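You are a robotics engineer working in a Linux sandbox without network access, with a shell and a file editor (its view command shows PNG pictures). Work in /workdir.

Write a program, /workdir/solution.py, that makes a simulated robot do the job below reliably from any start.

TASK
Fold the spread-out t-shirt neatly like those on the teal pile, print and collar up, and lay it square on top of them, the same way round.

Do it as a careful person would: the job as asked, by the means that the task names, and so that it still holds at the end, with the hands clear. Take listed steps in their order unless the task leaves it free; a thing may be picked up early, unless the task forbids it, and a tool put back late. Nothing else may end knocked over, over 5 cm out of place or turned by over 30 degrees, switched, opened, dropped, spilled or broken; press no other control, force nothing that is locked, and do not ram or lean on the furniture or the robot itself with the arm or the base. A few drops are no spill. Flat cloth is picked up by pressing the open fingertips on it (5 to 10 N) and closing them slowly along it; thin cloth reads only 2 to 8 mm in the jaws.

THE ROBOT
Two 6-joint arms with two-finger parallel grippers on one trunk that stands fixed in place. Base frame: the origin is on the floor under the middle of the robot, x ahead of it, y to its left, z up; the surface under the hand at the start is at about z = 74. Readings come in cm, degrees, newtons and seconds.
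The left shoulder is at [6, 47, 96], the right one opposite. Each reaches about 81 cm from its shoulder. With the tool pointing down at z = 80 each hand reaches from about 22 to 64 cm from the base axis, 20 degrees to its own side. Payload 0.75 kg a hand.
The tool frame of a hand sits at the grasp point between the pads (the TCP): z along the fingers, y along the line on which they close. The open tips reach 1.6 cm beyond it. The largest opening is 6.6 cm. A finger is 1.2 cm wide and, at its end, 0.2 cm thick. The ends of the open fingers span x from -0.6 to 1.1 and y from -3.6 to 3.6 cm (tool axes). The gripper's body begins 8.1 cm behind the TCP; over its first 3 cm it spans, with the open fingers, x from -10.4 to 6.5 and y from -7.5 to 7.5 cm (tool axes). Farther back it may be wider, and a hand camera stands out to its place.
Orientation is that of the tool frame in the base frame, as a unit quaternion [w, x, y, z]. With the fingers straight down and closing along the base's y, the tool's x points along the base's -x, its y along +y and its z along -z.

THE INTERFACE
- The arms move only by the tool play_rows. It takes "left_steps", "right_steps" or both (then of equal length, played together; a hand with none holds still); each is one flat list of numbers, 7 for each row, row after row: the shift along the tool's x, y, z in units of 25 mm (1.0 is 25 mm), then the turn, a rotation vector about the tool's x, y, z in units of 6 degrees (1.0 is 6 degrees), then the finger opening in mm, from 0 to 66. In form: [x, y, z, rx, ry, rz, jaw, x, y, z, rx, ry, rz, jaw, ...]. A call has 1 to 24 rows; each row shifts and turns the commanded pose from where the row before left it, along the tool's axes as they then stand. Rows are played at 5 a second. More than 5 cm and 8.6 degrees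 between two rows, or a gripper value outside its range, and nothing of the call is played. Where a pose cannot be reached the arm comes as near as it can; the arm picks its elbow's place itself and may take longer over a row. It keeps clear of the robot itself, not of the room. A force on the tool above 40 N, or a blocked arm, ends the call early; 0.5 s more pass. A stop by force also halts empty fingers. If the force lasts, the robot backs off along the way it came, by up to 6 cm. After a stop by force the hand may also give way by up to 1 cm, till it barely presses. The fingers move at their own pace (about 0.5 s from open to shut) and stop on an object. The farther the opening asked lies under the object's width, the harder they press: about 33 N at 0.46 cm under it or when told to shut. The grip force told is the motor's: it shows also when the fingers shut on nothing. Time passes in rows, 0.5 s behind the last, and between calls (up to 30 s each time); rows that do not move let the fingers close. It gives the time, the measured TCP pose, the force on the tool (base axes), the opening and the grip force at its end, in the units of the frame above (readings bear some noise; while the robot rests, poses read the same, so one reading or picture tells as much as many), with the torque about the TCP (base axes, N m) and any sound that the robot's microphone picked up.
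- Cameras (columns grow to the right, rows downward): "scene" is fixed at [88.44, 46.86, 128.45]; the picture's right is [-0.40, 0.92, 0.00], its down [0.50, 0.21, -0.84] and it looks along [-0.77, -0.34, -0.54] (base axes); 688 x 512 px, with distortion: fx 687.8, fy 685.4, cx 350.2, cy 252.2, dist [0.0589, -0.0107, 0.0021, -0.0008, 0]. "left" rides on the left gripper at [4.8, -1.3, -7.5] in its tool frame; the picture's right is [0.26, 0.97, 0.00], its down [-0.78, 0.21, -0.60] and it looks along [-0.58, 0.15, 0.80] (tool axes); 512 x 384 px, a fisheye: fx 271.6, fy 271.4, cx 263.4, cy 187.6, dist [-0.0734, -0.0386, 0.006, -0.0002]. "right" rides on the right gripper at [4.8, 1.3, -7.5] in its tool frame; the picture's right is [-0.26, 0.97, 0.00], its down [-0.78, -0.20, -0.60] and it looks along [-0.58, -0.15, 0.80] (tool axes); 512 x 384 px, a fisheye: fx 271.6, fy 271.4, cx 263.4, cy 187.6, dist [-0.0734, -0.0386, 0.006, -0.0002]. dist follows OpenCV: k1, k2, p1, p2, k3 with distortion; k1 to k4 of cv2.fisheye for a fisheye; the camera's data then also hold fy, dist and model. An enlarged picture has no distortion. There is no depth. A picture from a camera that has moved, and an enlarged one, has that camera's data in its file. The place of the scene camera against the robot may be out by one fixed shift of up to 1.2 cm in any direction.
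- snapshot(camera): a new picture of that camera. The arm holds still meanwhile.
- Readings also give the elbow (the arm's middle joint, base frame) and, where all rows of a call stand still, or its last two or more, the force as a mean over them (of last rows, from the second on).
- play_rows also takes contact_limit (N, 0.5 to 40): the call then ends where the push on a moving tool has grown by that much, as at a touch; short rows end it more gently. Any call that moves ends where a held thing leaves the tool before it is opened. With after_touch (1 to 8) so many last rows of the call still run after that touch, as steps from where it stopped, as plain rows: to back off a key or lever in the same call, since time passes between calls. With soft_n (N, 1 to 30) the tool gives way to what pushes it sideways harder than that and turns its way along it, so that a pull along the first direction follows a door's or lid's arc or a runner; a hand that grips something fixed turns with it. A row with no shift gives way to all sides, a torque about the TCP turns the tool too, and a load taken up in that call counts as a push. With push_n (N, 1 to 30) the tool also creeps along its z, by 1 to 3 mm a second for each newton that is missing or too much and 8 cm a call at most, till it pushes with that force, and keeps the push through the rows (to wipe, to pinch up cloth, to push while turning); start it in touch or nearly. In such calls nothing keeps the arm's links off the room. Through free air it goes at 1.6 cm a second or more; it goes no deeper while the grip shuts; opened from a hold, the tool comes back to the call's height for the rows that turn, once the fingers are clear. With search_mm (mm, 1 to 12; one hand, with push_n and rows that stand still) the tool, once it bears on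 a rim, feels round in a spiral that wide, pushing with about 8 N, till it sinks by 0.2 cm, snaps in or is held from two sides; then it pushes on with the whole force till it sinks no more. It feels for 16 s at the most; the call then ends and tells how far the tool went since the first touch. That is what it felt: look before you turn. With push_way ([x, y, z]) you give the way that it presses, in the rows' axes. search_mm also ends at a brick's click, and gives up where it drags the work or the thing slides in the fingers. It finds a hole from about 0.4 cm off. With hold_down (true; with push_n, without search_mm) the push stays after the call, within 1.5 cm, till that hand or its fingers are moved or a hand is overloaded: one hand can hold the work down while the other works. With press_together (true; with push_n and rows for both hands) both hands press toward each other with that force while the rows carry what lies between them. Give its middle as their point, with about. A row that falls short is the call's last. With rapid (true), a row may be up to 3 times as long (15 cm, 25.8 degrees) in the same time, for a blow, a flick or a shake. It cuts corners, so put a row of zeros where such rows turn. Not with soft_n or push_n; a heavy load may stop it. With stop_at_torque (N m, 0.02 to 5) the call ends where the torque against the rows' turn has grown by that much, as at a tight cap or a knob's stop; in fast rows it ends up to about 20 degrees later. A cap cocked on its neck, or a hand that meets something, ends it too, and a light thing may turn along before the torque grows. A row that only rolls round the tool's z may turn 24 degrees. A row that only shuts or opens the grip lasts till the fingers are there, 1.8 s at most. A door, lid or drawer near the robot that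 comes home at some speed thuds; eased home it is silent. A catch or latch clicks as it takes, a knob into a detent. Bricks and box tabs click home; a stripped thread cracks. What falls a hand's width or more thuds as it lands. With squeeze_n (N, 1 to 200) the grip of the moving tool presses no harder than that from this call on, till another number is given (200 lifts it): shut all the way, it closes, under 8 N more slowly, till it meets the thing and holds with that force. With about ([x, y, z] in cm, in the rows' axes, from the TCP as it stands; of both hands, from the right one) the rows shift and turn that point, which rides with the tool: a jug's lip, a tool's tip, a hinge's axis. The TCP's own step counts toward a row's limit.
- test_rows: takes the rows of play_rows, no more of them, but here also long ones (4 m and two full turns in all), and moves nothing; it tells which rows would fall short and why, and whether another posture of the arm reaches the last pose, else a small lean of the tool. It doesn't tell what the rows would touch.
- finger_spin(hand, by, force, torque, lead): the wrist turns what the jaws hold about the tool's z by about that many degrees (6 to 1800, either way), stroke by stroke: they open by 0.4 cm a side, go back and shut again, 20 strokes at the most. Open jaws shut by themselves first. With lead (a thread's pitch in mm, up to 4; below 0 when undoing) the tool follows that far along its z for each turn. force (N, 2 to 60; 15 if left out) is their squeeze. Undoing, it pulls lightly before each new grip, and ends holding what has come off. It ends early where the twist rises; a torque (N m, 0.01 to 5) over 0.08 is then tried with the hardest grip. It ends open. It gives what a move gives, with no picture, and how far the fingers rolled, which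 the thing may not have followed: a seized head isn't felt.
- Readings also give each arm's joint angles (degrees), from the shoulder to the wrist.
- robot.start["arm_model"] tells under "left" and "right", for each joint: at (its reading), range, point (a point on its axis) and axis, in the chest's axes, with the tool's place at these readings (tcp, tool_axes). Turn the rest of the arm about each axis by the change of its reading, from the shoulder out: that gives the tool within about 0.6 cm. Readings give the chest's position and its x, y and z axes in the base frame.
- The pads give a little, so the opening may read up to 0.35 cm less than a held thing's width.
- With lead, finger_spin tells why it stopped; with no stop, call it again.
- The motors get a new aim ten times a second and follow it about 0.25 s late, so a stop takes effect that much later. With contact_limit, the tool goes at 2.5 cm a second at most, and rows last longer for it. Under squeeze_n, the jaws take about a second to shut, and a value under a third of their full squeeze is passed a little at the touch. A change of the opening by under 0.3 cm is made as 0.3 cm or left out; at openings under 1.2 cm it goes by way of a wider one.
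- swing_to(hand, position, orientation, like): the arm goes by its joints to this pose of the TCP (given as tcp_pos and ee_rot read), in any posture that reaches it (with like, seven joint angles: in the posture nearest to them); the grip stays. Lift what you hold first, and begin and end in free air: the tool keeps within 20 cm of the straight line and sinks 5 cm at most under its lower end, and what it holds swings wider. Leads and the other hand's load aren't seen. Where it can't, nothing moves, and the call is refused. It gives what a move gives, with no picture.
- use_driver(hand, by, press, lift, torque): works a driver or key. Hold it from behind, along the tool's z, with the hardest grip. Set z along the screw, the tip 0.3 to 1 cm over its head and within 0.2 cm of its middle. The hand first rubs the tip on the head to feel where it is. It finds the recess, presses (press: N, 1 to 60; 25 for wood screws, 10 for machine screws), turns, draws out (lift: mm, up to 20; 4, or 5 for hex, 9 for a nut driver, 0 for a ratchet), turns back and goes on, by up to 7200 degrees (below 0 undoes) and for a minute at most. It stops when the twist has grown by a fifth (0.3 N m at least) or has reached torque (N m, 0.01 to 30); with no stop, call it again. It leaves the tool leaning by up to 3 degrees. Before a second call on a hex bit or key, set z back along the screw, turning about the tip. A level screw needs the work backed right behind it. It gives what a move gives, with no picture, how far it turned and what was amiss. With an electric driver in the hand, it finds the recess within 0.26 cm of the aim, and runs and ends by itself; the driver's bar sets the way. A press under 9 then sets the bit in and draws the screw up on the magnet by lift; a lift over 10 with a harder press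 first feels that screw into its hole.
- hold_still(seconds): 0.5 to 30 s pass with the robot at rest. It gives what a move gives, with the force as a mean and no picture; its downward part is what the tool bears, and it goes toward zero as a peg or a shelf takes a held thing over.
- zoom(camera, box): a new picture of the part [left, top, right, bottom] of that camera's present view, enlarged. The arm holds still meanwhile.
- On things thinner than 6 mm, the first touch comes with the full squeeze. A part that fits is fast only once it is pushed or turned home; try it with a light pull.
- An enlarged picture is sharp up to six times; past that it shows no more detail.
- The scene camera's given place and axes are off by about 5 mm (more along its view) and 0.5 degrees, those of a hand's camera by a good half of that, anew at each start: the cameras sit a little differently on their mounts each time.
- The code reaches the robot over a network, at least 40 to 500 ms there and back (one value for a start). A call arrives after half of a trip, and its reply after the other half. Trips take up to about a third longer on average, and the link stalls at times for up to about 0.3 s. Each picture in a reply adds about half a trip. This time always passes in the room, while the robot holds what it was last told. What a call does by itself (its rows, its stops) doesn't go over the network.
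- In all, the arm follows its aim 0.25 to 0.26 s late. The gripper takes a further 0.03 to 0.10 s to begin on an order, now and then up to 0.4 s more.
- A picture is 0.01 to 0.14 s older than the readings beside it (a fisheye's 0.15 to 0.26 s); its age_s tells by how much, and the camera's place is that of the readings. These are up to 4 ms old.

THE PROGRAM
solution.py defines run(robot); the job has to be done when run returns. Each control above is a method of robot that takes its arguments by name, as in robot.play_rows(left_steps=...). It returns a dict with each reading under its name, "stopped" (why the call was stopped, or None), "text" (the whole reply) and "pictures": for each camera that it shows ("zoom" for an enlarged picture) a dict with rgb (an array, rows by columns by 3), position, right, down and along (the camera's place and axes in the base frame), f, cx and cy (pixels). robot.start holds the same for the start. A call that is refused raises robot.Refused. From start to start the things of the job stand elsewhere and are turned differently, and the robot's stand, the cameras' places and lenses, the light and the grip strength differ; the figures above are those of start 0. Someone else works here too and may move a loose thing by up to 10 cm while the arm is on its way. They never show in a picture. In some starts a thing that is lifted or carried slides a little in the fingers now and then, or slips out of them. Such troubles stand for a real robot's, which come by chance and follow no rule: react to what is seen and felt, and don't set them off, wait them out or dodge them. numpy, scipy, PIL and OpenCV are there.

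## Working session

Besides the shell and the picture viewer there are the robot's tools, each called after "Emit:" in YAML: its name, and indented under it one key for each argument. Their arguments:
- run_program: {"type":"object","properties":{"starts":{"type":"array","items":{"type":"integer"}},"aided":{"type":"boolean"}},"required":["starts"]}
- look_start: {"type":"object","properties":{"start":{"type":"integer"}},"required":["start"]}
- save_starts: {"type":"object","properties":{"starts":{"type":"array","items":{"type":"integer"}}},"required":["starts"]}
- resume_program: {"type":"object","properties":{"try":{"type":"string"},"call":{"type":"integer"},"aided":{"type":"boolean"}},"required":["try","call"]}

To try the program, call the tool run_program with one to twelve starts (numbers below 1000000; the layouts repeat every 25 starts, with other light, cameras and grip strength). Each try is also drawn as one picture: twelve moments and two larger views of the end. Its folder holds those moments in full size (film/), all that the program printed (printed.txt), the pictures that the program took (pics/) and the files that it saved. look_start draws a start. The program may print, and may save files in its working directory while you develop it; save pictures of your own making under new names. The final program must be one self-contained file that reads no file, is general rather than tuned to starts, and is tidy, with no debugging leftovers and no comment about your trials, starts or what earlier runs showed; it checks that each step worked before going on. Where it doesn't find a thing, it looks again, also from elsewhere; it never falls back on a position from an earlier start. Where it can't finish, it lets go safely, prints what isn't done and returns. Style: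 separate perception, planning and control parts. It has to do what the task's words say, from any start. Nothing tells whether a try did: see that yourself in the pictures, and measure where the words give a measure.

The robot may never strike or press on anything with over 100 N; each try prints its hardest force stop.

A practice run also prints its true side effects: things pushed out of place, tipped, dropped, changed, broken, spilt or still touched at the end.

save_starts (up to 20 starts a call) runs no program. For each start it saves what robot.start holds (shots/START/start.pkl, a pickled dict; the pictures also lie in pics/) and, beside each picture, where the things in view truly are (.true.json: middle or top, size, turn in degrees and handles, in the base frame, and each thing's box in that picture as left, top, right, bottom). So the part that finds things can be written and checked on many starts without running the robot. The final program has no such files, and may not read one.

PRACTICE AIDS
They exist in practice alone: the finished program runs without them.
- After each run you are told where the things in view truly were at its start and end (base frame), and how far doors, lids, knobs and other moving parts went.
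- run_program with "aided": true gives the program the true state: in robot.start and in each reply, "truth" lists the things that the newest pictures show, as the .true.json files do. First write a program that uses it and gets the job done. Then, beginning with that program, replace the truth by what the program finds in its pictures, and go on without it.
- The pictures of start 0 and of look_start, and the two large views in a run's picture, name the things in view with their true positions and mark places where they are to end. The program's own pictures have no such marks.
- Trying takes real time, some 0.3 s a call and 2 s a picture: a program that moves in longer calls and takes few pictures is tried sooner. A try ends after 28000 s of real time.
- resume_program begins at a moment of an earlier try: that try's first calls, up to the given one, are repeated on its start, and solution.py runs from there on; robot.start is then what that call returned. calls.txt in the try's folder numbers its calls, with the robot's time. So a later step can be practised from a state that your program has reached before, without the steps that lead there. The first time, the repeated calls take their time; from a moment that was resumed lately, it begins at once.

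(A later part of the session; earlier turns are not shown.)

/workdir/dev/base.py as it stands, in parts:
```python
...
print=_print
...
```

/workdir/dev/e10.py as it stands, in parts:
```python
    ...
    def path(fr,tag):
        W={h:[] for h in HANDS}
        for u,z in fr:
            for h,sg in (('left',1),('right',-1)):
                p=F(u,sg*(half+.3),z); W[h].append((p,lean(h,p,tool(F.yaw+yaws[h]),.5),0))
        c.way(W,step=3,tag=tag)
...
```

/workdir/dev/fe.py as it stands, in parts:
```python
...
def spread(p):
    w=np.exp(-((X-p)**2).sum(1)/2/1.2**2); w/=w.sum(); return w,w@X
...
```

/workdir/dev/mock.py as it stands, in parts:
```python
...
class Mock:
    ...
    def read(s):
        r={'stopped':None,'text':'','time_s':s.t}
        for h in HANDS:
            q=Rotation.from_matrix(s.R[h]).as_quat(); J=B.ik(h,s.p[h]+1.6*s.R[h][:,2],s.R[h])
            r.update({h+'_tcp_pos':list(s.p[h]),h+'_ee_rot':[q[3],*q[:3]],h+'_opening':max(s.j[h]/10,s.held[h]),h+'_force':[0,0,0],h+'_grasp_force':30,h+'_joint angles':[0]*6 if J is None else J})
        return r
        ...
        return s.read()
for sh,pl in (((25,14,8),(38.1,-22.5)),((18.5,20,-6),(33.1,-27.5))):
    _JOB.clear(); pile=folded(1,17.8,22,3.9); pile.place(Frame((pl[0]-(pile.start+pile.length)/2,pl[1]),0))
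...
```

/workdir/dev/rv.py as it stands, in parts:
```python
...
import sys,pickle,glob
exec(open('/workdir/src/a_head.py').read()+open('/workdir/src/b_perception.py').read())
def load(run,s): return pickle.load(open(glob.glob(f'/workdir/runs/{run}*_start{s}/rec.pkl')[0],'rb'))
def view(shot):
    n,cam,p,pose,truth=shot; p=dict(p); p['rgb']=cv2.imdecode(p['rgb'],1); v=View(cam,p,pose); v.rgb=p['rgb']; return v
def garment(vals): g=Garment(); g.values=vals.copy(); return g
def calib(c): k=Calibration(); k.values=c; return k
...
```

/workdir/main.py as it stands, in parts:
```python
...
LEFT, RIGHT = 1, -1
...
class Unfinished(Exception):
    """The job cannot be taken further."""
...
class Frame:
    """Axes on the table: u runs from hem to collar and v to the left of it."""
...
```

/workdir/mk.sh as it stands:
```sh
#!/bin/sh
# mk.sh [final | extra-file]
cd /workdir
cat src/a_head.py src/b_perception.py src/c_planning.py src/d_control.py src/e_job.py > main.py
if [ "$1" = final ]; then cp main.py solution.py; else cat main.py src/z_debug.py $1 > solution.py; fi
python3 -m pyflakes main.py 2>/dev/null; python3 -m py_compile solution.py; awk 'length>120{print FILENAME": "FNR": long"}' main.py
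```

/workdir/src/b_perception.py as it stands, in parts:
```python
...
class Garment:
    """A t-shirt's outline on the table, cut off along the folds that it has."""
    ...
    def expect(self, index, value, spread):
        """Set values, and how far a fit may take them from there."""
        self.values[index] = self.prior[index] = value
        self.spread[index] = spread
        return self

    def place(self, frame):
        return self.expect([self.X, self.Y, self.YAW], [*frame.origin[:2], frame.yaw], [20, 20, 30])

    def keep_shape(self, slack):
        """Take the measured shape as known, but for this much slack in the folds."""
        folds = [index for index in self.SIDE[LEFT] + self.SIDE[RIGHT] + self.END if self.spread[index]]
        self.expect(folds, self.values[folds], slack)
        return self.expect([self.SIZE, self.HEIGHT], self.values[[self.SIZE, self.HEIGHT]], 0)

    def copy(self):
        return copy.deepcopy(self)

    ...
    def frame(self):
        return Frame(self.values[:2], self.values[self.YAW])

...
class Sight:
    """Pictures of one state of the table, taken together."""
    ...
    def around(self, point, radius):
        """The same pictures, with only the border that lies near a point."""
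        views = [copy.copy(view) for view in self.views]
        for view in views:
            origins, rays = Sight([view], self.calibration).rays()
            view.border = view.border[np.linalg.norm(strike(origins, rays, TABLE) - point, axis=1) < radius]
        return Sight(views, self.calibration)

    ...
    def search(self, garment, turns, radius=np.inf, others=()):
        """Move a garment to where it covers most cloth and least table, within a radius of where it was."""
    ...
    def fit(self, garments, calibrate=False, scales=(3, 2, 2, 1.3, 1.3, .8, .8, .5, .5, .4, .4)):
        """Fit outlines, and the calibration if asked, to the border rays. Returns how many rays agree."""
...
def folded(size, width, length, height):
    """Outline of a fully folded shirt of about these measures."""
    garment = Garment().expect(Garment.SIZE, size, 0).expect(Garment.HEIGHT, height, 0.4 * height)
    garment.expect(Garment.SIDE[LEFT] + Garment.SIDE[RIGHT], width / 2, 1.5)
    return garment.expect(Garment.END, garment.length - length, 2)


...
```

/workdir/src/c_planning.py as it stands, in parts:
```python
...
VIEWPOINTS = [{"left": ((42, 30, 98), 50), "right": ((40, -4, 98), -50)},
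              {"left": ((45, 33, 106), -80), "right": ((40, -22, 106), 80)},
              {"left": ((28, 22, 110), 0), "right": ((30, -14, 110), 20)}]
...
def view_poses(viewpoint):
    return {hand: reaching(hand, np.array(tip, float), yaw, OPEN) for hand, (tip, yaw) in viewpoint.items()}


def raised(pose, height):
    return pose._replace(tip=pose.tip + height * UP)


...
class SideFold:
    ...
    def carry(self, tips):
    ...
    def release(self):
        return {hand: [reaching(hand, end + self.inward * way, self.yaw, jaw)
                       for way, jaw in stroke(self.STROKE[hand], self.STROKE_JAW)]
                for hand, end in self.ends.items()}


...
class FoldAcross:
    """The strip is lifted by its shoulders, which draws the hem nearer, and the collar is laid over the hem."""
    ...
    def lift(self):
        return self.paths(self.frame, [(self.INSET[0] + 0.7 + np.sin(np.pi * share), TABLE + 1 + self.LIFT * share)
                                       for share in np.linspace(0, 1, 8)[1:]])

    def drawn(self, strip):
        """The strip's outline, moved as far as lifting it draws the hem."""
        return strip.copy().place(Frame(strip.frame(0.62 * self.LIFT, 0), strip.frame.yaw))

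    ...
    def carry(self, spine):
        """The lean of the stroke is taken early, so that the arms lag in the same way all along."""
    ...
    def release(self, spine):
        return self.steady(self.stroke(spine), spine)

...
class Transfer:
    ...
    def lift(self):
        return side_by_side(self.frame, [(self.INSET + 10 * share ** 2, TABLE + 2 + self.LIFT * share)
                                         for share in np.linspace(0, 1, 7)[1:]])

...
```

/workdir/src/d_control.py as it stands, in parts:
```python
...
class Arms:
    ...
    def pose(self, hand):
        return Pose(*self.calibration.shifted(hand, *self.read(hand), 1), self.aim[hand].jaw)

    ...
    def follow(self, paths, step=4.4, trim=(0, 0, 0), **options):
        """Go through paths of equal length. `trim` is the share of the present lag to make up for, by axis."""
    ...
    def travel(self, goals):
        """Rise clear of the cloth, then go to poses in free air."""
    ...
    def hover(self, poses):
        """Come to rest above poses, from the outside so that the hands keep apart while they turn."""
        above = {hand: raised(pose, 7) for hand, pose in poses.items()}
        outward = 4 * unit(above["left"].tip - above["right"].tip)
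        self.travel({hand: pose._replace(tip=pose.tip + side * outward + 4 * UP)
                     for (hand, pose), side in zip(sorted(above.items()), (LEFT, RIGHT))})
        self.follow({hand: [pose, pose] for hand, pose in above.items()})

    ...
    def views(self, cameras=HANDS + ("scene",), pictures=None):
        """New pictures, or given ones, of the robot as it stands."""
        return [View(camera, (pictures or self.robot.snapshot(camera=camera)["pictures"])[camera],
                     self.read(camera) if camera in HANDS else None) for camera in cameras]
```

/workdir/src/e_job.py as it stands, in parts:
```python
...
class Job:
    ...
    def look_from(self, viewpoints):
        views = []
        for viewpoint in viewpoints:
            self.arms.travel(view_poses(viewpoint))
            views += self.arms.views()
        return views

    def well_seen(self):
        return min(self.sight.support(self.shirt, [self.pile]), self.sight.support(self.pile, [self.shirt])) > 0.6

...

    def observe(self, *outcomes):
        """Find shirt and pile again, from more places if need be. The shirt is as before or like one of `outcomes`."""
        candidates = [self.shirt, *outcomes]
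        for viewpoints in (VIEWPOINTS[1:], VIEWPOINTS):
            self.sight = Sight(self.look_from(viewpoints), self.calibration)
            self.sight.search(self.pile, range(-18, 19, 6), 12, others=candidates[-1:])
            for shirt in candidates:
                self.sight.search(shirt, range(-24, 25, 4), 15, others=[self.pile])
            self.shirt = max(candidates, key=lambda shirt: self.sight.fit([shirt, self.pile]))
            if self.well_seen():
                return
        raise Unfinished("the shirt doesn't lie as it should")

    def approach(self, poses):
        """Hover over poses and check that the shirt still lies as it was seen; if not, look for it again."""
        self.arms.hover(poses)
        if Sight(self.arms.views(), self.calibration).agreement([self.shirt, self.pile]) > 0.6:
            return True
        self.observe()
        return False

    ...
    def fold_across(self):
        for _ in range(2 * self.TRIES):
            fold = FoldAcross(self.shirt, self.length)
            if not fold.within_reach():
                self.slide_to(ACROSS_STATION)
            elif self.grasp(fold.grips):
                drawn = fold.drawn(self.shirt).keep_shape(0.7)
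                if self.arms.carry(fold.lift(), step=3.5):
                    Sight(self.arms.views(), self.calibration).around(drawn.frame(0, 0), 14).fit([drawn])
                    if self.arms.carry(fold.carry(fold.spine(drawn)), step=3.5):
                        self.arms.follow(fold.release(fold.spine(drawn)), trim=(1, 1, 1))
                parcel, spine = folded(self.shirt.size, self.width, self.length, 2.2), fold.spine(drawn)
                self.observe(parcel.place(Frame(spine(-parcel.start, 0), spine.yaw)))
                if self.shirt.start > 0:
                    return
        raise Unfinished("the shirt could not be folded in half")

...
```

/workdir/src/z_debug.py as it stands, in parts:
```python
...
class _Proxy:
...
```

```bash
cd /workdir; python3 - <<'E'
p='src/e_job.py'; s=open(p).read()
i=s.index('    def observe'); j=s.index('    def approach')
s=s[:i]+'''    def observe(self, *outcomes):
        """Find shirt and pile again, from more places if need be. The shirt is as before or like one of `outcomes`."""
        expected = [(shirt, self.pile) for shirt in (self.shirt, *outcomes)]
        for viewpoints in (VIEWPOINTS[1:], VIEWPOINTS):
            self.sight = Sight(self.look_from(viewpoints), self.calibration)
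            _, self.shirt, self.pile = max((find_again(self.sight, *pair) for pair in expected), key=lambda x: x[0])
            if self.well_seen():
                return
        raise Unfinished("the shirt doesn't lie as it should")

'''+s[j:]
open(p,'w').write(s)
p='src/b_perception.py'; s=open(p).read()
s=s.rstrip('\n')+'''


def find_again(sight, shirt, pile):
    """Find shirt and pile near where they should be. Returns how well the pictures agree, and both."""
    shirt, pile = shirt.copy(), pile.copy()
    sight.search(shirt, range(-24, 25, 4), 15, others=[pile])
    sight.search(pile, range(-18, 19, 6), 12, others=[shirt])
    return sight.fit([shirt, pile]), shirt, pile


'''
open(p,'w').write(s)
p='dev/mock.py'; s=open(p).read()
s=s.replace("for sh,pl in","_obs=Job.observe\ndef _o(j,*a):\n    if a: j.shirt=a[-1].copy()\n    _obs(j,*a)\nJob.observe=_o\nfor sh,pl in")
open(p,'w').write(s)
E
./mk.sh; python3 dev/mock.py; grep -E "STATE|PARCEL|hem" /tmp/mock/log.txt | cut -c1-150 | head -14
cat > dev/t5.py <<'E'
import sys,time; sys.path.insert(0,'/workdir/dev')
from rv import *
for s in '0345':
    st,rec=load('016',s); S=rec['states']
    for a,b in ((1,2),(3,4),(5,7)):
        def G(i):
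            g=garment(S[i][2]); g.prior=g.values.copy(); g.spread[3]=0; return g
        pile=garment(S[a][3]); pile.prior=pile.values.copy(); pile.spread[3]=0
        out=[]
        for i in (a,b):
            n=S[i][1]; sight=Sight([view(x) for x in rec['shots'][n-6:n]],calib(S[i][4])); t=time.time()
            out.append([round(find_again(sight,G(k),pile)[0]) for k in (a,b)])
        print(s,a,b,out,round(time.time()-t,1))
E
python3 dev/t5.py
```

```text
call 39 gap 3.5 low 3.4 [] [29.  0. 77.] [58. -3. 77.]
call 40 gap 1.3 low 7.4 [] [ 45.  33. 108.] [ 40. -22. 108.]
call 43 gap 1.2 low 11.0 [] [27.  9. 83.] [27. -9. 83.]
call 44 gap 1.2 low 4.5 [] [27.  9. 77.] [27. -9. 77.]
call 45 gap 0.0 low 4.1 [] [28.  8. 76.] [28. -8. 76.]
call 46 gap 0.0 low 5.9 [] [28.  8. 78.] [28. -8. 78.]
call 47 gap 0.0 low 7.7 [] [28.  8. 99.] [28. -8. 99.]
call 48 gap 0.0 low 0.6 [] [64.  9. 79.] [65. -9. 79.]
call 49 gap 12.9 low -1.3 [] [68.  9. 78.] [68. -9. 78.]
call 50 gap 14.4 low 2.7 [] [ 45.  33. 108.] [ 40. -22. 108.]
call 53 gap 0.1 low 11.8 [] [49.  7. 84.] [49. -7. 84.]
call 54 gap 0.1 low 5.4 [] [49.  7. 78.] [49. -7. 78.]
call 55 gap 0.1 low 5.0 [] [50.  7. 77.] [50. -7. 77.]
call 56 gap 0.1 low 6.8 [] [50.  7. 79.] [50. -7. 79.]
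call 57 gap 0.7 low 10.0 [] [ 50. -14. 104.] [ 50. -30. 105.]
call 58 gap 3.0 low 11.8 [] [ 29. -15.  82.] [ 29. -30.  83.]
call 59 gap 2.7 low 11.3 [] [ 28. -15.  82.] [ 28. -30.  82.]
call 60 gap 3.0 low 15.3 [] [ 45.  33. 108.] [ 40. -22. 108.]
The shirt is folded and lies on the pile.
time 160.49999999999997 calls 61
call 41 gap 1.3 low 8.7 [] [ 45.  33. 108.] [ 40. -22. 108.]
call 44 gap 1.2 low 10.9 [] [27.  9. 83.] [27. -9. 83.]
call 45 gap 1.2 low 4.5 [] [27.  9. 77.] [27. -9. 77.]
call 46 gap 0.1 low 4.1 [] [28.  8. 76.] [28. -8. 76.]
call 47 gap 0.1 low 5.9 [] [28.  8. 78.] [28. -8. 78.]
call 48 gap 0.1 low 7.7 [] [28.  8. 99.] [28. -8. 99.]
call 49 gap 0.1 low 1.5 [] [64.  9. 79.] [64. -9. 79.]
call 50 gap 12.9 low -1.4 [] [68.  9. 78.] [68. -9. 78.]
call 51 gap 14.4 low 2.6 [] [ 45.  33. 108.] [ 40. -22. 108.]
call 54 gap 0.1 low 15.7 [] [49.  7. 84.] [49. -7. 84.]
call 55 gap 0.1 low 9.3 [] [49.  7. 77.] [49. -7. 78.]
call 56 gap 0.1 low 8.9 [] [50.  7. 77.] [50. -7. 77.]
call 57 gap 0.1 low 10.7 [] [50.  7. 79.] [50. -7. 79.]
call 58 gap 0.7 low 13.9 [] [ 45. -19. 104.] [ 45. -35. 105.]
The shirt is folded and lies on the pile.
time 162.39999999999998 calls 62
STATE survey shots=9 pose=[24.9 14.   8. ] size=1.001 h=0.3 folds=[ 99.  99.  99.  99. -99. -99.] sup=1.00/1.00 miss=-0.3..0.3 pile=[ 38.1 -22.5] 0.1
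STATE observe shots=18 pose=[39.6 -4.5 62. ] size=1.001 h=0.3 folds=[ 99.  99.  99.  99. -99. -99.] sup=1.00/1.00 miss=-0.2..0.4 pile=[ 38.1 -22.5] 0.
STATE observe shots=27 pose=[39.5 -4.5 62. ] size=1.001 h=1.2 folds=[  9.3   9.4  99.   99.  -99.  -99. ] sup=1.00/1.00 miss=-0.3..0.4 pile=[ 38.1 -22
STATE observe shots=36 pose=[30.5 -6.  84. ] size=1.001 h=1.2 folds=[  9.4   9.4  99.   99.  -99.  -99. ] sup=1.00/1.00 miss=-0.4..0.4 pile=[ 38.1 -22
STATE observe shots=45 pose=[30.5 -6.  84. ] size=1.001 h=1.2 folds=[  9.4   9.4   9.3   9.3 -99.  -99. ] sup=1.00/1.00 miss=-0.3..0.2 pile=[ 38.1 -22
STATE observe shots=54 pose=[ 70.   -0.1 179.8] size=1.001 h=1.2 folds=[  9.4   9.5   9.5   9.3 -99.  -99. ] sup=1.00/1.00 miss=-0.2..0.3 pile=[ 38.1 
   hem spine [47.8 -0.1] 0.0 hem x 64.5 TRUE 
STATE observe shots=66 pose=[25.4 -0.1  0. ] size=1.001 h=2.2 folds=[ 9.4  9.4  9.3  9.3 22.4 22.4] sup=1.00/1.00 miss=-7.7..0.2 pile=[ 38.1 -22.5] 0.
   PARCEL at [47.8 -0.1] yaw 0.1 L=22.8 W=18.7 out=0.2 print=56
STATE final shots=78 pose=[25.4 -0.1  0. ] size=1.001 h=2.2 folds=[ 9.4  9.4  9.3  9.3 22.4 22.4] sup=1.00/1.00 miss=-7.8..0.2 pile=[ 38.1 -22.5] 0.1
   PARCEL at [47.8 -0.1] yaw 0.1 L=22.8 W=18.7 out=0.2 print=58
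STATE end shots=78 pose=[25.4 -0.1  0. ] size=1.001 h=2.2 folds=[ 9.4  9.4  9.3  9.3 22.4 22.4] sup=1.00/1.00 miss=-7.8..0.2 pile=[ 38.1 -22.5] 0.1
   PARCEL at [47.8 -0.1] yaw 0.1 L=22.8 W=18.7 out=0.2 print=58
STATE survey shots=87 pose=[18.4 20.  -6. ] size=1.001 h=0.3 folds=[ 99.  99.  99.  99. -99. -99.] sup=1.00/1.00 miss=-0.3..0.3 pile=[ 33.1 -27.5] -0.
0 1 2 [[1719, 1063], [1140, 1535]] 0.3
0 3 4 [[1873, 1126], [1084, 1412]] 0.3
0 5 7 [[1138, 732], [555, 711]] 0.3
3 1 2 [[1581, 848], [995, 1445]] 0.3
3 3 4 [[1750, 1263], [1188, 1412]] 0.3
3 5 7 [[1228, 585], [628, 905]] 0.3
4 1 2 [[1940, 1341], [1435, 1561]] 0.3
4 3 4 [[1635, 680], [912, 1107]] 0.3
4 5 7 [[1267, 707], [648, 969]] 0.3
5 1 2 [[2003, 1268], [1248, 1488]] 0.3
5 3 4 [[1556, 826], [855, 1312]] 0.3
5 5 7 [[1304, 582], [537, 796]] 0.3
```

```bash
cd /workdir; python3 - <<'E'
p='src/e_job.py'; s=open(p).read()
old=s[s.index("                drawn = fold.drawn"):s.index("                if self.shirt.start > 0:")]
new='''                spine = fold.spine(fold.drawn(self.shirt))
                if self.arms.carry(fold.lift(), step=3.5):
                    spine = fold.spine(find_hem(Sight(self.arms.views(), self.calibration), fold.drawn(self.shirt)))
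                    if self.arms.carry(fold.carry(spine), step=3.5):
                        self.arms.follow(fold.release(spine), trim=(1, 1, 1))
                parcel = folded(self.shirt.size, self.width, self.length, 2.2)
                self.observe(parcel.place(Frame(spine(-parcel.start, 0), spine.yaw)))
'''
s=s.replace(old,new); open(p,'w').write(s)
p='src/b_perception.py'; s=open(p).read()
s=s.rstrip('\n')+'''


def find_hem(sight, strip):
    """Put a strip's outline on its hem end, which alone lies on the table; unchanged if that isn't seen."""
    seen = strip.copy().keep_shape(0.7)
    agreeing = sight.around(strip.frame(0, 0), 14).fit([seen])
    return seen if agreeing > 30 and np.linalg.norm(seen.frame(0, 0) - strip.frame(0, 0)) < 6 else strip


'''
open(p,'w').write(s)
E
cat > dev/x1.py <<'E'

def run(robot):
    px=_Proxy(robot); job=Job(px); a=job.arms
    strip=Garment().expect(Garment.SIDE[LEFT]+Garment.SIDE[RIGHT],8.2,1).place(Frame((70,0),180))
    f=FoldAcross(strip,22.5); up=lambda P,h=3:{k:[raised(p,h) for p in v] for k,v in P.items()}
    a.hover({h:g.pose for h,g in f.grips.items()})
    a.follow(up({h:[g.pose,g.pose._replace(tip=g.pose.tip+g.shift)] for h,g in f.grips.items()},4))
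    a.follow(up(f.lift(),0),3.5); sp=f.spine(f.drawn(strip)); a.follow(up(f.carry(sp),0),3.5); a.follow(up(f.release(sp),0),trim=(1,1,1))
    a.travel(view_poses(VIEWPOINTS[1]))
E
./mk.sh dev/x1.py
```

```text
(no output)
```

Emit:
run_program:
  starts: [0,5]
  aided: true

```text
start 0: the program crashed; ended at 7 s after 4 calls; force stops 0; side effects: none; picture: runs/017_start0/film.png
truly, at the start (base frame, cm): spread teal t-shirt middle [47.7, 17.6, 74.2], its own corners (two of the hem, then the upper outer ends) [[27.3, -2.3, 74.2], [22.4, 30.6, 74.2], [55.3, 44.2, 74.3], [62.8, -5.7, 74.3]], the middle of its top edge [67.8, 20.6, 74.2], 100% lying open; folded teal t-shirt middle [38.1, -22.5, 77.1], turned -89.0 degrees; folded teal t-shirt middle [38.0, -23.3, 75.0], turned -91.0 degrees
truly, at the end (base frame, cm): spread teal t-shirt middle [47.7, 17.6, 74.2], its own corners (two of the hem, then the upper outer ends) [[27.3, -2.3, 74.2], [22.4, 30.6, 74.2], [55.3, 44.2, 74.3], [62.8, -5.7, 74.3]], the middle of its top edge [67.8, 20.6, 74.2], 100% lying open; folded teal t-shirt middle [38.1, -22.5, 77.1], turned -89.0 degrees; folded teal t-shirt middle [38.0, -23.3, 75.0], turned -91.0 degrees
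Traceback (most recent call last):
  File "solution.py", line 1141, in run
    a.follow(up(f.lift(),0),3.5); sp=f.spine(f.drawn(strip)); a.follow(up(f.carry(sp),0),3.5); a.follow(up(f.release(sp),0),trim=(1,1,1))
                                                                          ~~~~~~~^^^^
  File "solution.py", line 1106, in wrapped
    out = f(self, *a, **k); after(self, out, *a); return out
                            ~~~~~^^^^^^^^^^^^^^^
  File "solution.py", line 1116, in _carry
    _REC['states'].append(('lifted', len(_REC['shots']), j.shirt.values.copy(), j.pile.values.copy(), j.calibration.values, dict(j.arms.robot.truth)))
                                                         ^^^^^^^^^^^^^^
AttributeError: 'NoneType' object has no attribute 'values'

start 5: the program crashed; ended at 7 s after 4 calls; force stops 0; side effects: none; picture: runs/017_start5/film.png
truly, at the start (base frame, cm): spread teal t-shirt middle [44.2, 15.2, 74.2], its own corners (two of the hem, then the upper outer ends) [[20.1, 0.0, 74.2], [22.1, 33.2, 74.2], [57.2, 39.6, 74.3], [54.1, -10.7, 74.3]], the middle of its top edge [64.5, 13.9, 74.2], 100% lying open; folded teal t-shirt middle [33.1, -27.5, 77.1], turned -89.0 degrees; folded teal t-shirt middle [33.0, -28.3, 75.0], turned -91.0 degrees
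truly, at the end (base frame, cm): spread teal t-shirt middle [44.2, 15.2, 74.2], its own corners (two of the hem, then the upper outer ends) [[20.1, 0.0, 74.2], [22.1, 33.2, 74.2], [57.2, 39.6, 74.3], [54.1, -10.7, 74.3]], the middle of its top edge [64.5, 13.9, 74.2], 100% lying open; folded teal t-shirt middle [33.1, -27.5, 77.1], turned -89.0 degrees; folded teal t-shirt middle [33.0, -28.3, 75.0], turned -91.0 degrees
Traceback (most recent call last):
  File "solution.py", line 1141, in run
    a.follow(up(f.lift(),0),3.5); sp=f.spine(f.drawn(strip)); a.follow(up(f.carry(sp),0),3.5); a.follow(up(f.release(sp),0),trim=(1,1,1))
                                                                          ~~~~~~~^^^^
  File "solution.py", line 1106, in wrapped
    out = f(self, *a, **k); after(self, out, *a); return out
                            ~~~~~^^^^^^^^^^^^^^^
  File "solution.py", line 1116, in _carry
    _REC['states'].append(('lifted', len(_REC['shots']), j.shirt.values.copy(), j.pile.values.copy(), j.calibration.values, dict(j.arms.robot.truth)))
                                                         ^^^^^^^^^^^^^^
AttributeError: 'NoneType' object has no attribute 'values'
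```

```bash
cd /workdir; cat runs/017_start*/log.txt | cut -c1-170
```

```text
[1 t=2.8 real=2] travel<hover<run rows=11 
    l p=[27.6 12.  85.4] dp=[ 0.3  0.6 -0.1] tilt=9 F=[-2.  3.  0.] op=3.99 g=0.0 q=[55, 14, 0, 109, 6, 48, 101]
    r p=[ 27.2 -11.2  85.2] dp=[-0.1  0.1 -0.3] tilt=10 F=[ 2.  5. -0.] op=3.99 g=0.0 q=[56, 15, 0, 108, 7, 48, 101]
[2 t=4.2 real=4] hover<run rows=3 
    l p=[27.6  7.9 81.4] dp=[ 0.3  0.5 -0.1] tilt=9 F=[-2.  4.  0.] op=3.99 g=0.1 q=[59, 24, 0, 103, 6, 44, 104]
    r p=[27.1 -7.7 81.8] dp=[-0.2 -0.3  0.3] tilt=10 F=[-2. -3.  1.] op=3.99 g=0.0 q=[59, 23, 0, 103, 7, 44, 103]
[3 t=5.3 real=5] run rows=2 
    l p=[28.1  7.2 78.3] dp=[ 0.1  0.5 -0.2] tilt=9 F=[-2.  3.  1.] op=3.99 g=0.2 q=[58, 29, 0, 102, 6, 40, 104]
    r p=[27.7 -6.9 78.9] dp=[-0.3 -0.1  0.4] tilt=10 F=[-1. -3.  2.] op=3.99 g=0.0 q=[59, 28, 0, 102, 8, 41, 103]
[4 t=7.4 real=8] run rows=7 
    l p=[28.1  7.2 96. ] dp=[ 0.1  0.4 -1.5] tilt=8 F=[ 1.  1. -2.] op=0.0 g=26.0 q=[58, 15, 0, 86, 4, 71, 107]
    r p=[27.9 -7.  96.6] dp=[-0.1 -0.2 -0.9] tilt=9 F=[ 0. -0. -2.] op=0.0 g=25.2 q=[58, 14, 0, 86, 5, 71, 107]
[1 t=2.8 real=3] travel<hover<run rows=10 
    l p=[27.7 11.5 85.8] dp=[0.4 0.2 0.3] tilt=10 F=[ 1. -0.  2.] op=4.0 g=0.1 q=[56, 14, 0, 109, 6, 47, 101]
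    r p=[ 27.2 -11.2  85.1] dp=[-0.1  0.2 -0.4] tilt=10 F=[ 2.  4. -1.] op=4.0 g=0.0 q=[56, 15, 0, 108, 7, 48, 101]
[2 t=4.1 real=4] hover<run rows=3 
    l p=[27.4  7.8 81.4] dp=[ 0.1  0.5 -0.1] tilt=9 F=[-2.  3.  1.] op=4.0 g=0.0 q=[59, 24, 0, 103, 6, 44, 105]
    r p=[27.  -7.5 81.8] dp=[-0.3 -0.1  0.3] tilt=10 F=[-2. -4.  1.] op=4.0 g=0.1 q=[59, 23, 0, 103, 7, 44, 104]
[3 t=5.2 real=5] run rows=2 
    l p=[28.2  7.4 78.4] dp=[ 0.2  0.6 -0.1] tilt=9 F=[-2.  3.  1.] op=4.0 g=0.1 q=[58, 28, 0, 102, 6, 40, 104]
    r p=[27.7 -6.9 79. ] dp=[-0.2 -0.2  0.5] tilt=10 F=[-2. -3.  1.] op=4.0 g=0.1 q=[59, 28, 0, 102, 7, 41, 103]
[4 t=7.3 real=8] run rows=7 
    l p=[28.2  7.  96.2] dp=[ 0.2  0.3 -1.3] tilt=8 F=[ 0. -0. -2.] op=0.0 g=23.7 q=[59, 15, 0, 86, 4, 71, 108]
    r p=[27.6 -7.  96.5] dp=[-0.4 -0.2 -1. ] tilt=9 F=[ 0.  0. -3.] op=0.0 g=23.3 q=[59, 14, 0, 86, 5, 71, 107]
```

```bash
cd /workdir; ./mk.sh
```

```text
(no output)
```

Emit:
run_program:
  starts: [0,1,4,6,7,8]
  aided: true

```text
start 0: the program ran to its end; ended at 203 s after 139 calls; force stops 0; side effects: none; picture: runs/018_start0/film.png
truly, at the start (base frame, cm): spread teal t-shirt middle [47.7, 17.6, 74.2], its own corners (two of the hem, then the upper outer ends) [[27.3, -2.3, 74.2], [22.4, 30.6, 74.2], [55.3, 44.2, 74.3], [62.8, -5.7, 74.3]], the middle of its top edge [67.8, 20.6, 74.2], 100% lying open; folded teal t-shirt middle [38.1, -22.5, 77.1], turned -89.0 degrees; folded teal t-shirt middle [38.0, -23.3, 75.0], turned -91.0 degrees
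truly, at the end (base frame, cm): spread teal t-shirt middle [36.6, -23.7, 78.9], its own corners (two of the hem, then the upper outer ends) [[41.0, -21.9, 79.8], [41.2, -29.6, 79.2], [44.2, -23.1, 78.3], [47.1, -13.9, 78.4]], the middle of its top edge [49.9, -25.7, 78.2], 37% lying open; folded teal t-shirt middle [38.1, -22.5, 77.1], turned -89.0 degrees; folded teal t-shirt middle [38.0, -23.3, 75.0], turned -91.0 degrees
The shirt is folded and lies on the pile.

start 1: the program ran to its end; ended at 232 s after 159 calls; force stops 0; side effects: none; picture: runs/018_start1/film.png
truly, at the start (base frame, cm): spread teal t-shirt middle [44.8, 14.3, 74.2], its own corners (two of the hem, then the upper outer ends) [[22.1, -2.9, 74.2], [21.2, 30.4, 74.2], [55.6, 39.8, 74.3], [57.0, -10.6, 74.3]], the middle of its top edge [65.1, 14.8, 74.2], 100% lying open; folded teal t-shirt middle [33.1, -27.5, 77.1], turned -89.0 degrees; folded teal t-shirt middle [33.0, -28.3, 75.0], turned -91.0 degrees
truly, at the end (base frame, cm): spread teal t-shirt middle [30.5, -28.6, 79.2], its own corners (two of the hem, then the upper outer ends) [[34.5, -26.6, 79.1], [35.0, -34.4, 78.6], [38.4, -28.7, 78.5], [39.0, -27.5, 78.8]], the middle of its top edge [43.6, -29.1, 78.3], 35% lying open; folded teal t-shirt middle [33.1, -27.5, 77.1], turned -89.0 degrees; folded teal t-shirt middle [33.0, -28.3, 75.0], turned -91.0 degrees
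The shirt is folded and lies on the pile.

start 4: the program ran to its end; ended at 180 s after 139 calls; force stops 0; side effects: none; picture: runs/018_start4/film.png
truly, at the start (base frame, cm): spread teal t-shirt middle [49.2, 20.3, 74.2], its own corners (two of the hem, then the upper outer ends) [[29.4, -0.2, 74.2], [23.5, 32.6, 74.2], [56.0, 47.2, 74.3], [65.0, -2.5, 74.3]], the middle of its top edge [69.2, 23.9, 74.2], 100% lying open; folded teal t-shirt middle [38.1, -22.5, 77.1], turned -89.0 degrees; folded teal t-shirt middle [38.0, -23.3, 75.0], turned -91.0 degrees
truly, at the end (base frame, cm): spread teal t-shirt middle [36.4, -23.9, 79.0], its own corners (two of the hem, then the upper outer ends) [[42.8, -21.0, 79.2], [42.3, -29.1, 79.3], [44.6, -24.8, 78.3], [43.2, -21.0, 79.0]], the middle of its top edge [49.1, -22.7, 78.3], 35% lying open; folded teal t-shirt middle [38.1, -22.5, 77.1], turned -89.0 degrees; folded teal t-shirt middle [38.0, -23.3, 75.0], turned -91.0 degrees
The shirt is folded and lies on the pile.

start 6: the program ran to its end; ended at 274 s after 209 calls; force stops 2, the hardest at 40 N; side effects: none; picture: runs/018_start6/film.png
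truly, at the start (base frame, cm): spread teal t-shirt middle [49.4, 21.9, 74.2], its own corners (two of the hem, then the upper outer ends) [[24.5, 8.1, 74.2], [28.4, 41.2, 74.2], [63.8, 45.7, 74.3], [57.8, -4.5, 74.3]], the middle of its top edge [69.5, 19.6, 74.2], 100% lying open; folded teal t-shirt middle [38.1, -22.5, 77.1], turned -89.0 degrees; folded teal t-shirt middle [38.0, -23.3, 75.0], turned -91.0 degrees
truly, at the end (base frame, cm): spread teal t-shirt middle [41.7, 2.3, 74.8], its own corners (two of the hem, then the upper outer ends) [[63.5, 2.4, 75.9], [58.3, -11.6, 74.7], [31.3, -14.2, 75.2], [31.7, -1.3, 75.5]], the middle of its top edge [21.9, 5.3, 74.2], 61% lying open; folded teal t-shirt middle [38.1, -22.5, 77.1], turned -89.0 degrees; folded teal t-shirt middle [38.0, -23.3, 75.0], turned -91.0 degrees
Stopped: the shirt could not be folded in half. Not done: fold the shirt in half, lay it on the pile.

start 7: the program ran to its end; ended at 178 s after 141 calls; force stops 0; side effects: none; picture: runs/018_start7/film.png
truly, at the start (base frame, cm): spread teal t-shirt middle [42.5, 13.4, 74.2], its own corners (two of the hem, then the upper outer ends) [[19.0, -2.7, 74.2], [19.8, 30.6, 74.2], [54.6, 38.3, 74.3], [53.4, -12.1, 74.3]], the middle of its top edge [62.8, 12.9, 74.2], 100% lying open; folded teal t-shirt middle [33.1, -27.5, 77.1], turned -89.0 degrees; folded teal t-shirt middle [33.0, -28.3, 75.0], turned -91.0 degrees
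truly, at the end (base frame, cm): spread teal t-shirt middle [30.5, -28.6, 79.2], its own corners (two of the hem, then the upper outer ends) [[33.1, -27.4, 79.6], [33.9, -35.2, 78.9], [38.1, -29.6, 78.2], [39.4, -24.6, 78.3]], the middle of its top edge [44.7, -28.5, 78.3], 36% lying open; folded teal t-shirt middle [33.1, -27.5, 77.1], turned -89.0 degrees; folded teal t-shirt middle [33.0, -28.3, 75.0], turned -91.0 degrees
The shirt is folded and lies on the pile.

start 8: the program ran to its end; ended at 240 s after 139 calls; force stops 0; side effects: none; picture: runs/018_start8/film.png
truly, at the start (base frame, cm): spread teal t-shirt middle [45.2, 12.0, 74.2], its own corners (two of the hem, then the upper outer ends) [[21.8, -4.3, 74.2], [22.3, 29.0, 74.2], [57.0, 37.1, 74.3], [56.3, -13.4, 74.3]], the middle of its top edge [65.5, 11.7, 74.2], 100% lying open; folded teal t-shirt middle [33.1, -27.5, 77.1], turned -89.0 degrees; folded teal t-shirt middle [33.0, -28.3, 75.0], turned -91.0 degrees
truly, at the end (base frame, cm): spread teal t-shirt middle [31.1, -28.2, 79.2], its own corners (two of the hem, then the upper outer ends) [[35.7, -27.1, 80.1], [36.9, -34.3, 79.8], [38.0, -29.0, 78.6], [39.6, -23.5, 78.7]], the middle of its top edge [43.4, -28.6, 78.3], 34% lying open; folded teal t-shirt middle [33.1, -27.5, 77.1], turned -89.0 degrees; folded teal t-shirt middle [33.0, -28.3, 75.0], turned -91.0 degrees
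The shirt is folded and lies on the pile.
```

```bash
cd /workdir; for s in 0 1 4 6 7 8; do echo "== $s"; grep -E "STATE|PARCEL|ONPILE|hem spine|>>" runs/018_start$s/log.txt | sed -E 's/size=[0-9.]+ //; s/ pile=\[.*//; s/ +/ /g; s/-99. -99. //; s/STATE observe //' | grep -v -E "survey|STATE end|STATE final" | cut -c1-230; done; python3 dev/rv.py 018 0,1,4,7,8 4,5,7,8 0.17 4 25 2>&1 | tail -3
```

```text
== 0
shots=18 pose=[38.9 -3.3 60.9] h=0.3 folds=[ 99. 99. 99. 99. -99. -99.] sup=1.00/1.00 miss=-0.8..0.4
shots=27 pose=[36.9 -3.2 61.1] h=1.2 folds=[ 8.7 8.7 99. 99. ] sup=1.00/1.00 miss=-1.5..0.5
shots=36 pose=[31.4 -5.6 85.2] h=1.2 folds=[ 9. 8.7 99. 99. ] sup=1.00/1.00 miss=-1.5..0.4
shots=45 pose=[33.1 -6.4 82.5] h=1.2 folds=[ 10.3 9.7 7.6 8.2 ] sup=1.00/1.00 miss=-1.8..0.7
shots=54 pose=[ 70.4 -2.1 176.7] h=1.2 folds=[ 8.6 8.5 9.2 9.2 ] sup=0.90/1.00 miss=-2.0..0.8
 hem spine [40.3 -0. ] -3.2 hem x 56.8 TRUE [[55.7, 1.2], [55.4, -3.9]]
shots=66 pose=[20.3 2.9 -5.5] h=2.5 folds=[11. 10.5 10. 8.8 20.7 21. ] sup=1.00/1.00 miss=-1.5..1.0
 PARCEL at [41.2 1.4] yaw -4.7 L=24.3 W=20.1 out=0.9 print=57
 PARCEL at [41.2 1.4] yaw -4.7 L=24.3 W=20.1 out=1.7 print=0
 ONPILE centre [-1.5 -1.2] corners [[-12.6, -10.3, 79.9], [-11.1, 8.2, 78.9], [8.6, 12.2, 76.6], [9.7, -12.1, 77.8]] neck [11.7 -3.4] top 81.3 open 0.37 pile [38.1, -22.5, 77.1] -89.0
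 PARCEL at [41.2 1.4] yaw -4.7 L=24.3 W=20.1 out=1.7 print=0
== 1
shots=18 pose=[39. -3.8 60.3] h=0.3 folds=[ 99. 99. 99. 99. -99. -99.] sup=1.00/1.00 miss=-0.8..0.4
shots=27 pose=[37.7 -4.3 61.6] h=0.3 folds=[ 99. 99. 99. 99. -99. -99.] sup=1.00/1.00 miss=-1.2..1.4
shots=36 pose=[37. -4.4 64.2] h=1.2 folds=[ 9.5 8. 99. 99. ] sup=1.00/1.00 miss=-1.7..0.6
shots=45 pose=[31.7 -5.6 85.5] h=1.2 folds=[ 9.7 7.7 99. 99. ] sup=1.00/1.00 miss=-1.5..0.4
shots=54 pose=[31.9 -6.4 82.8] h=1.2 folds=[ 9. 7.7 9.9 9.7 ] sup=1.00/1.00 miss=-1.8..0.3
shots=63 pose=[ 71.1 -1.4 177. ] h=1.2 folds=[ 8.7 7.3 10.6 9.8 ] sup=0.97/1.00 miss=-1.6..0.8
 hem spine [41.2 1.1] -4.5 hem x 57.9 TRUE [[57.9, 3.2], [58.1, -4.4]]
shots=75 pose=[22.1 2.4 -4.2] h=1.9 folds=[ 9.7 9.4 10.2 9.2 19.8 20.5] sup=0.97/1.00 miss=-1.6..1.3
 PARCEL at [42.1 0.7] yaw -3.3 L=24.9 W=19.3 out=1.3 print=61
 PARCEL at [42.1 0.7] yaw -3.3 L=24.9 W=19.3 out=inf print=0
 ONPILE centre [-2.6 -1.1] corners [[-13.0, -9.8, 79.8], [-12.4, 9.3, 79.5], [8.6, -11.7, 76.5], [9.6, 9.8, 78.9]] neck [10.5 -1.8] top 81.8 open 0.35 pile [33.1, -27.5, 77.1] -89.0
 PARCEL at [42.1 0.7] yaw -3.3 L=24.9 W=19.3 out=inf print=0
== 4
shots=18 pose=[38.8 -3.2 59.6] h=0.3 folds=[ 99. 99. 99. 99. -99. -99.] sup=1.00/1.00 miss=-0.8..0.5
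shots=27 pose=[36.5 -3. 59.6] h=1.2 folds=[ 6.6 10.8 99. 99. ] sup=1.00/1.00 miss=-2.3..0.5
shots=36 pose=[33.1 -6.1 86.6] h=1.2 folds=[ 7.8 10.3 99. 99. ] sup=1.00/1.00 miss=-2.0..0.5
shots=45 pose=[35. -6.7 83.9] h=1.2 folds=[ 9.1 11.4 8.9 6.6 ] sup=1.00/1.00 miss=-2.2..0.8
shots=54 pose=[ 70.8 0.7 180.9] h=1.2 folds=[ 9.8 9.6 8.7 7.9 ] sup=0.96/1.00 miss=-2.1..0.6
 hem spine [41.5 -0.8] 0.1 hem x 58.0 TRUE [[58.4, 3.4], [56.8, -3.3]]
shots=66 pose=[20.2 -0.2 0.1] h=2.5 folds=[10.3 9.4 9.6 9.6 21.4 21.1] sup=1.00/1.00 miss=-1.3..1.0
 PARCEL at [41.5 0.2] yaw -0.9 L=23.8 W=19.4 out=0.9 print=63
 PARCEL at [41.5 0.2] yaw -0.9 L=23.8 W=19.4 out=1.7 print=0
 ONPILE centre [-1.7 -1.4] corners [[-12.0, 7.6, 79.4], [-11.6, -11.0, 80.5], [7.8, 11.6, 76.9], [9.3, -12.3, 76.5]] neck [11. -0.4] top 81.4 open 0.35 pile [38.1, -22.5, 77.1] -89.0
 PARCEL at [41.5 0.2] yaw -0.9 L=23.8 W=19.4 out=1.7 print=0
== 6
shots=18 pose=[38.4 -3. 59.8] h=0.3 folds=[ 99. 99. 99. 99. -99. -99.] sup=1.00/1.00 miss=-0.9..0.5
shots=27 pose=[37. -3. 61.9] h=1.2 folds=[ 14.5 17.7 99. 99. ] sup=0.95/1.00 miss=-1.5..6.2
shots=36 pose=[31.6 -5.8 85.6] h=1.2 folds=[ 12.6 14. 99. 99. ] sup=0.97/1.00 miss=-1.4..0.9
shots=45 pose=[32.5 -6.8 82.9] h=1.2 folds=[ 13.1 18.1 7.8 6.9 ] sup=0.98/1.00 miss=-1.8..0.4
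shots=63 pose=[ 71.2 0.3 169.8] h=1.2 folds=[ 12.8 18.4 3.6 7.7 ] sup=0.66/1.00 miss=-6.0..3.0
shots=72 pose=[ 67.8 -0.9 170.8] h=1.2 folds=[ 9.1 12.7 7.3 8.9 ] sup=0.69/0.99 miss=-3.7..4.3
 >> right hand out of reach, approached as far as the arm can: row 1 (row 1: the arm would meet the robot's body; short by 0.6 cm and 0.0 degrees)
 >> right hand out of reach, approached as far as the arm can: row 1 (row 1: the arm would meet the robot's body; short by 1.3 cm and 1.0 degrees)
 >> right hand out of reach, approached as far as the arm can: row 1 (row 1: the arm would meet the robot's body; short by 1.1 cm and 1.0 degrees)
 >> right hand out of reach, approached as far as the arm can: row 1 (row 1: the arm would meet the robot's body; short by 1.2 cm and 1.0 degrees)
 >> right hand out of reach, approached as far as the arm can: row 1 (row 1: the arm would meet the robot's body; short by 1.2 cm and 1.0 degrees)
 >> right hand out of reach, approached as far as the arm can: row 1 (row 1: the arm would meet the robot's body; short by 1.2 cm and 1.0 degrees)
 >> right hand out of reach, approached as far as the arm can: row 1 (row 1: the arm would meet the robot's body; short by 1.2 cm and 1.0 degrees)
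 >> right hand out of reach, approached as far as the arm can: row 1 (row 1: the arm would meet the robot's body; short by 1.2 cm and 1.0 degrees)
 >> right hand out of reach, approached as far as the arm can: row 1 (row 1: the arm would meet the robot's body; short by 1.2 cm and 1.0 degrees)
shots=81 pose=[ 67. -1.3 169.7] h=1.2 folds=[ 9.2 12.2 8. 10.1 ] sup=0.71/1.00 miss=-3.6..4.0
shots=90 pose=[ 69. 1.7 180.4] h=1.2 folds=[ 8.6 10. 7.7 10.2 ] sup=0.72/0.97 miss=-4.3..4.3
 >> stopped in row 12 (right hand): the force on the tool passed its limit at 40 N (the readings are from after the stop); the commanded pose is now the measured one
shots=99 pose=[ 67.7 1. 178.4] h=1.2 folds=[ 9.7 9.2 7.9 10.7 ] sup=0.77/0.97 miss=-3.6..3.4
 >> stopped in row 12 (right hand): the force on the tool passed its limit at 40 N (the readings are from after the stop) (hand on the robot's body); the commanded pose is now the measured one
shots=108 pose=[ 65.8 0.4 177.8] h=1.2 folds=[ 9.5 8.6 9.2 12. ] sup=0.83/0.95 miss=-3.5..3.4
== 7
shots=18 pose=[39.3 -3.8 62.1] h=0.3 folds=[ 99. 99. 99. 99. -99. -99.] sup=1.00/1.00 miss=-0.9..0.9
shots=27 pose=[37.2 -3.4 61.8] h=1.2 folds=[ 9.1 9.2 99. 99. ] sup=1.00/1.00 miss=-1.5..0.9
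shots=36 pose=[31.5 -5.8 84.7] h=1.2 folds=[ 9.2 9. 99. 99. ] sup=1.00/1.00 miss=-1.5..1.0
shots=45 pose=[30.4 -6.1 81.1] h=1.2 folds=[ 7.8 7.5 10.2 10.1 ] sup=1.00/1.00 miss=-2.0..0.8
shots=54 pose=[ 71.1 2.9 180.6] h=1.2 folds=[ 9.4 8.5 8.7 8.9 ] sup=0.92/1.00 miss=-2.1..0.9
 hem spine [40.4 2.8] 0.9 hem x 56.9 TRUE [[56.0, 5.2], [55.8, 0.7]]
shots=66 pose=[21.5 3. 0.7] h=2.5 folds=[11.4 10.5 8.9 8.4 20.3 20.1] sup=1.00/1.00 miss=-9.1..1.1
 PARCEL at [41.7 4.5] yaw 0.2 L=25.2 W=19.6 out=1.0 print=56
 >> stopped in row 5 (left hand): the arm was blocked (arm near the robot's body); the commanded pose is now the measured one
 PARCEL at [41.7 4.5] yaw 0.2 L=25.2 W=19.6 out=inf print=0
 ONPILE centre [-2.6 -1.1] corners [[-13.0, 8.2, 79.8], [-12.8, -10.1, 79.2], [8.7, 10.6, 77.9], [9.6, -12.2, 77.3]] neck [11.6 -1.2] top 81.8 open 0.36 pile [33.1, -27.5, 77.1] -89.0
 PARCEL at [41.7 4.5] yaw 0.2 L=25.2 W=19.6 out=inf print=0
== 8
shots=18 pose=[38.8 -3.6 60.2] h=0.3 folds=[ 99. 99. 99. 99. -99. -99.] sup=1.00/1.00 miss=-0.9..0.4
shots=27 pose=[37.4 -3.5 61.7] h=1.2 folds=[ 9.3 8.5 99. 99. ] sup=1.00/1.00 miss=-1.6..0.5
shots=36 pose=[31.5 -5.6 85.4] h=1.2 folds=[ 9.4 8.4 99. 99. ] sup=1.00/1.00 miss=-1.4..0.5
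shots=45 pose=[29.8 -6.1 82.8] h=1.2 folds=[ 7.2 6.2 10.7 11.5 ] sup=1.00/1.00 miss=-2.0..1.0
shots=54 pose=[ 70.3 1.6 178.4] h=1.2 folds=[ 9. 8.5 9. 8.9 ] sup=1.00/1.00 miss=-1.2..0.8
 hem spine [40.6 2.1] -3.9 hem x 57.0 TRUE [[56.2, 3.0], [56.4, -2.4]]
shots=66 pose=[19.4 1.7 -0.5] h=2.6 folds=[10.9 9.4 9.2 8.6 21.1 21.7] sup=0.94/1.00 miss=-9.2..1.5
 PARCEL at [40.7 2.3] yaw -1.5 L=23.7 W=19.0 out=1.4 print=60
 >> stopped in row 5 (left hand): the arm was blocked (hand on the robot's body); the commanded pose is now the measured one
 PARCEL at [40.7 2.3] yaw -1.5 L=23.7 W=19.0 out=inf print=0
 ONPILE centre [-2. -0.7] corners [[-12.1, -9.7, 80.2], [-11.6, 9.0, 79.9], [9.2, -11.6, 77.9], [9.2, 9.4, 77.7]] neck [10.3 -1.3] top 81.7 open 0.34 pile [33.1, -27.5, 77.1] -89.0
 PARCEL at [40.7 2.3] yaw -1.5 L=23.7 W=19.0 out=inf print=0
```

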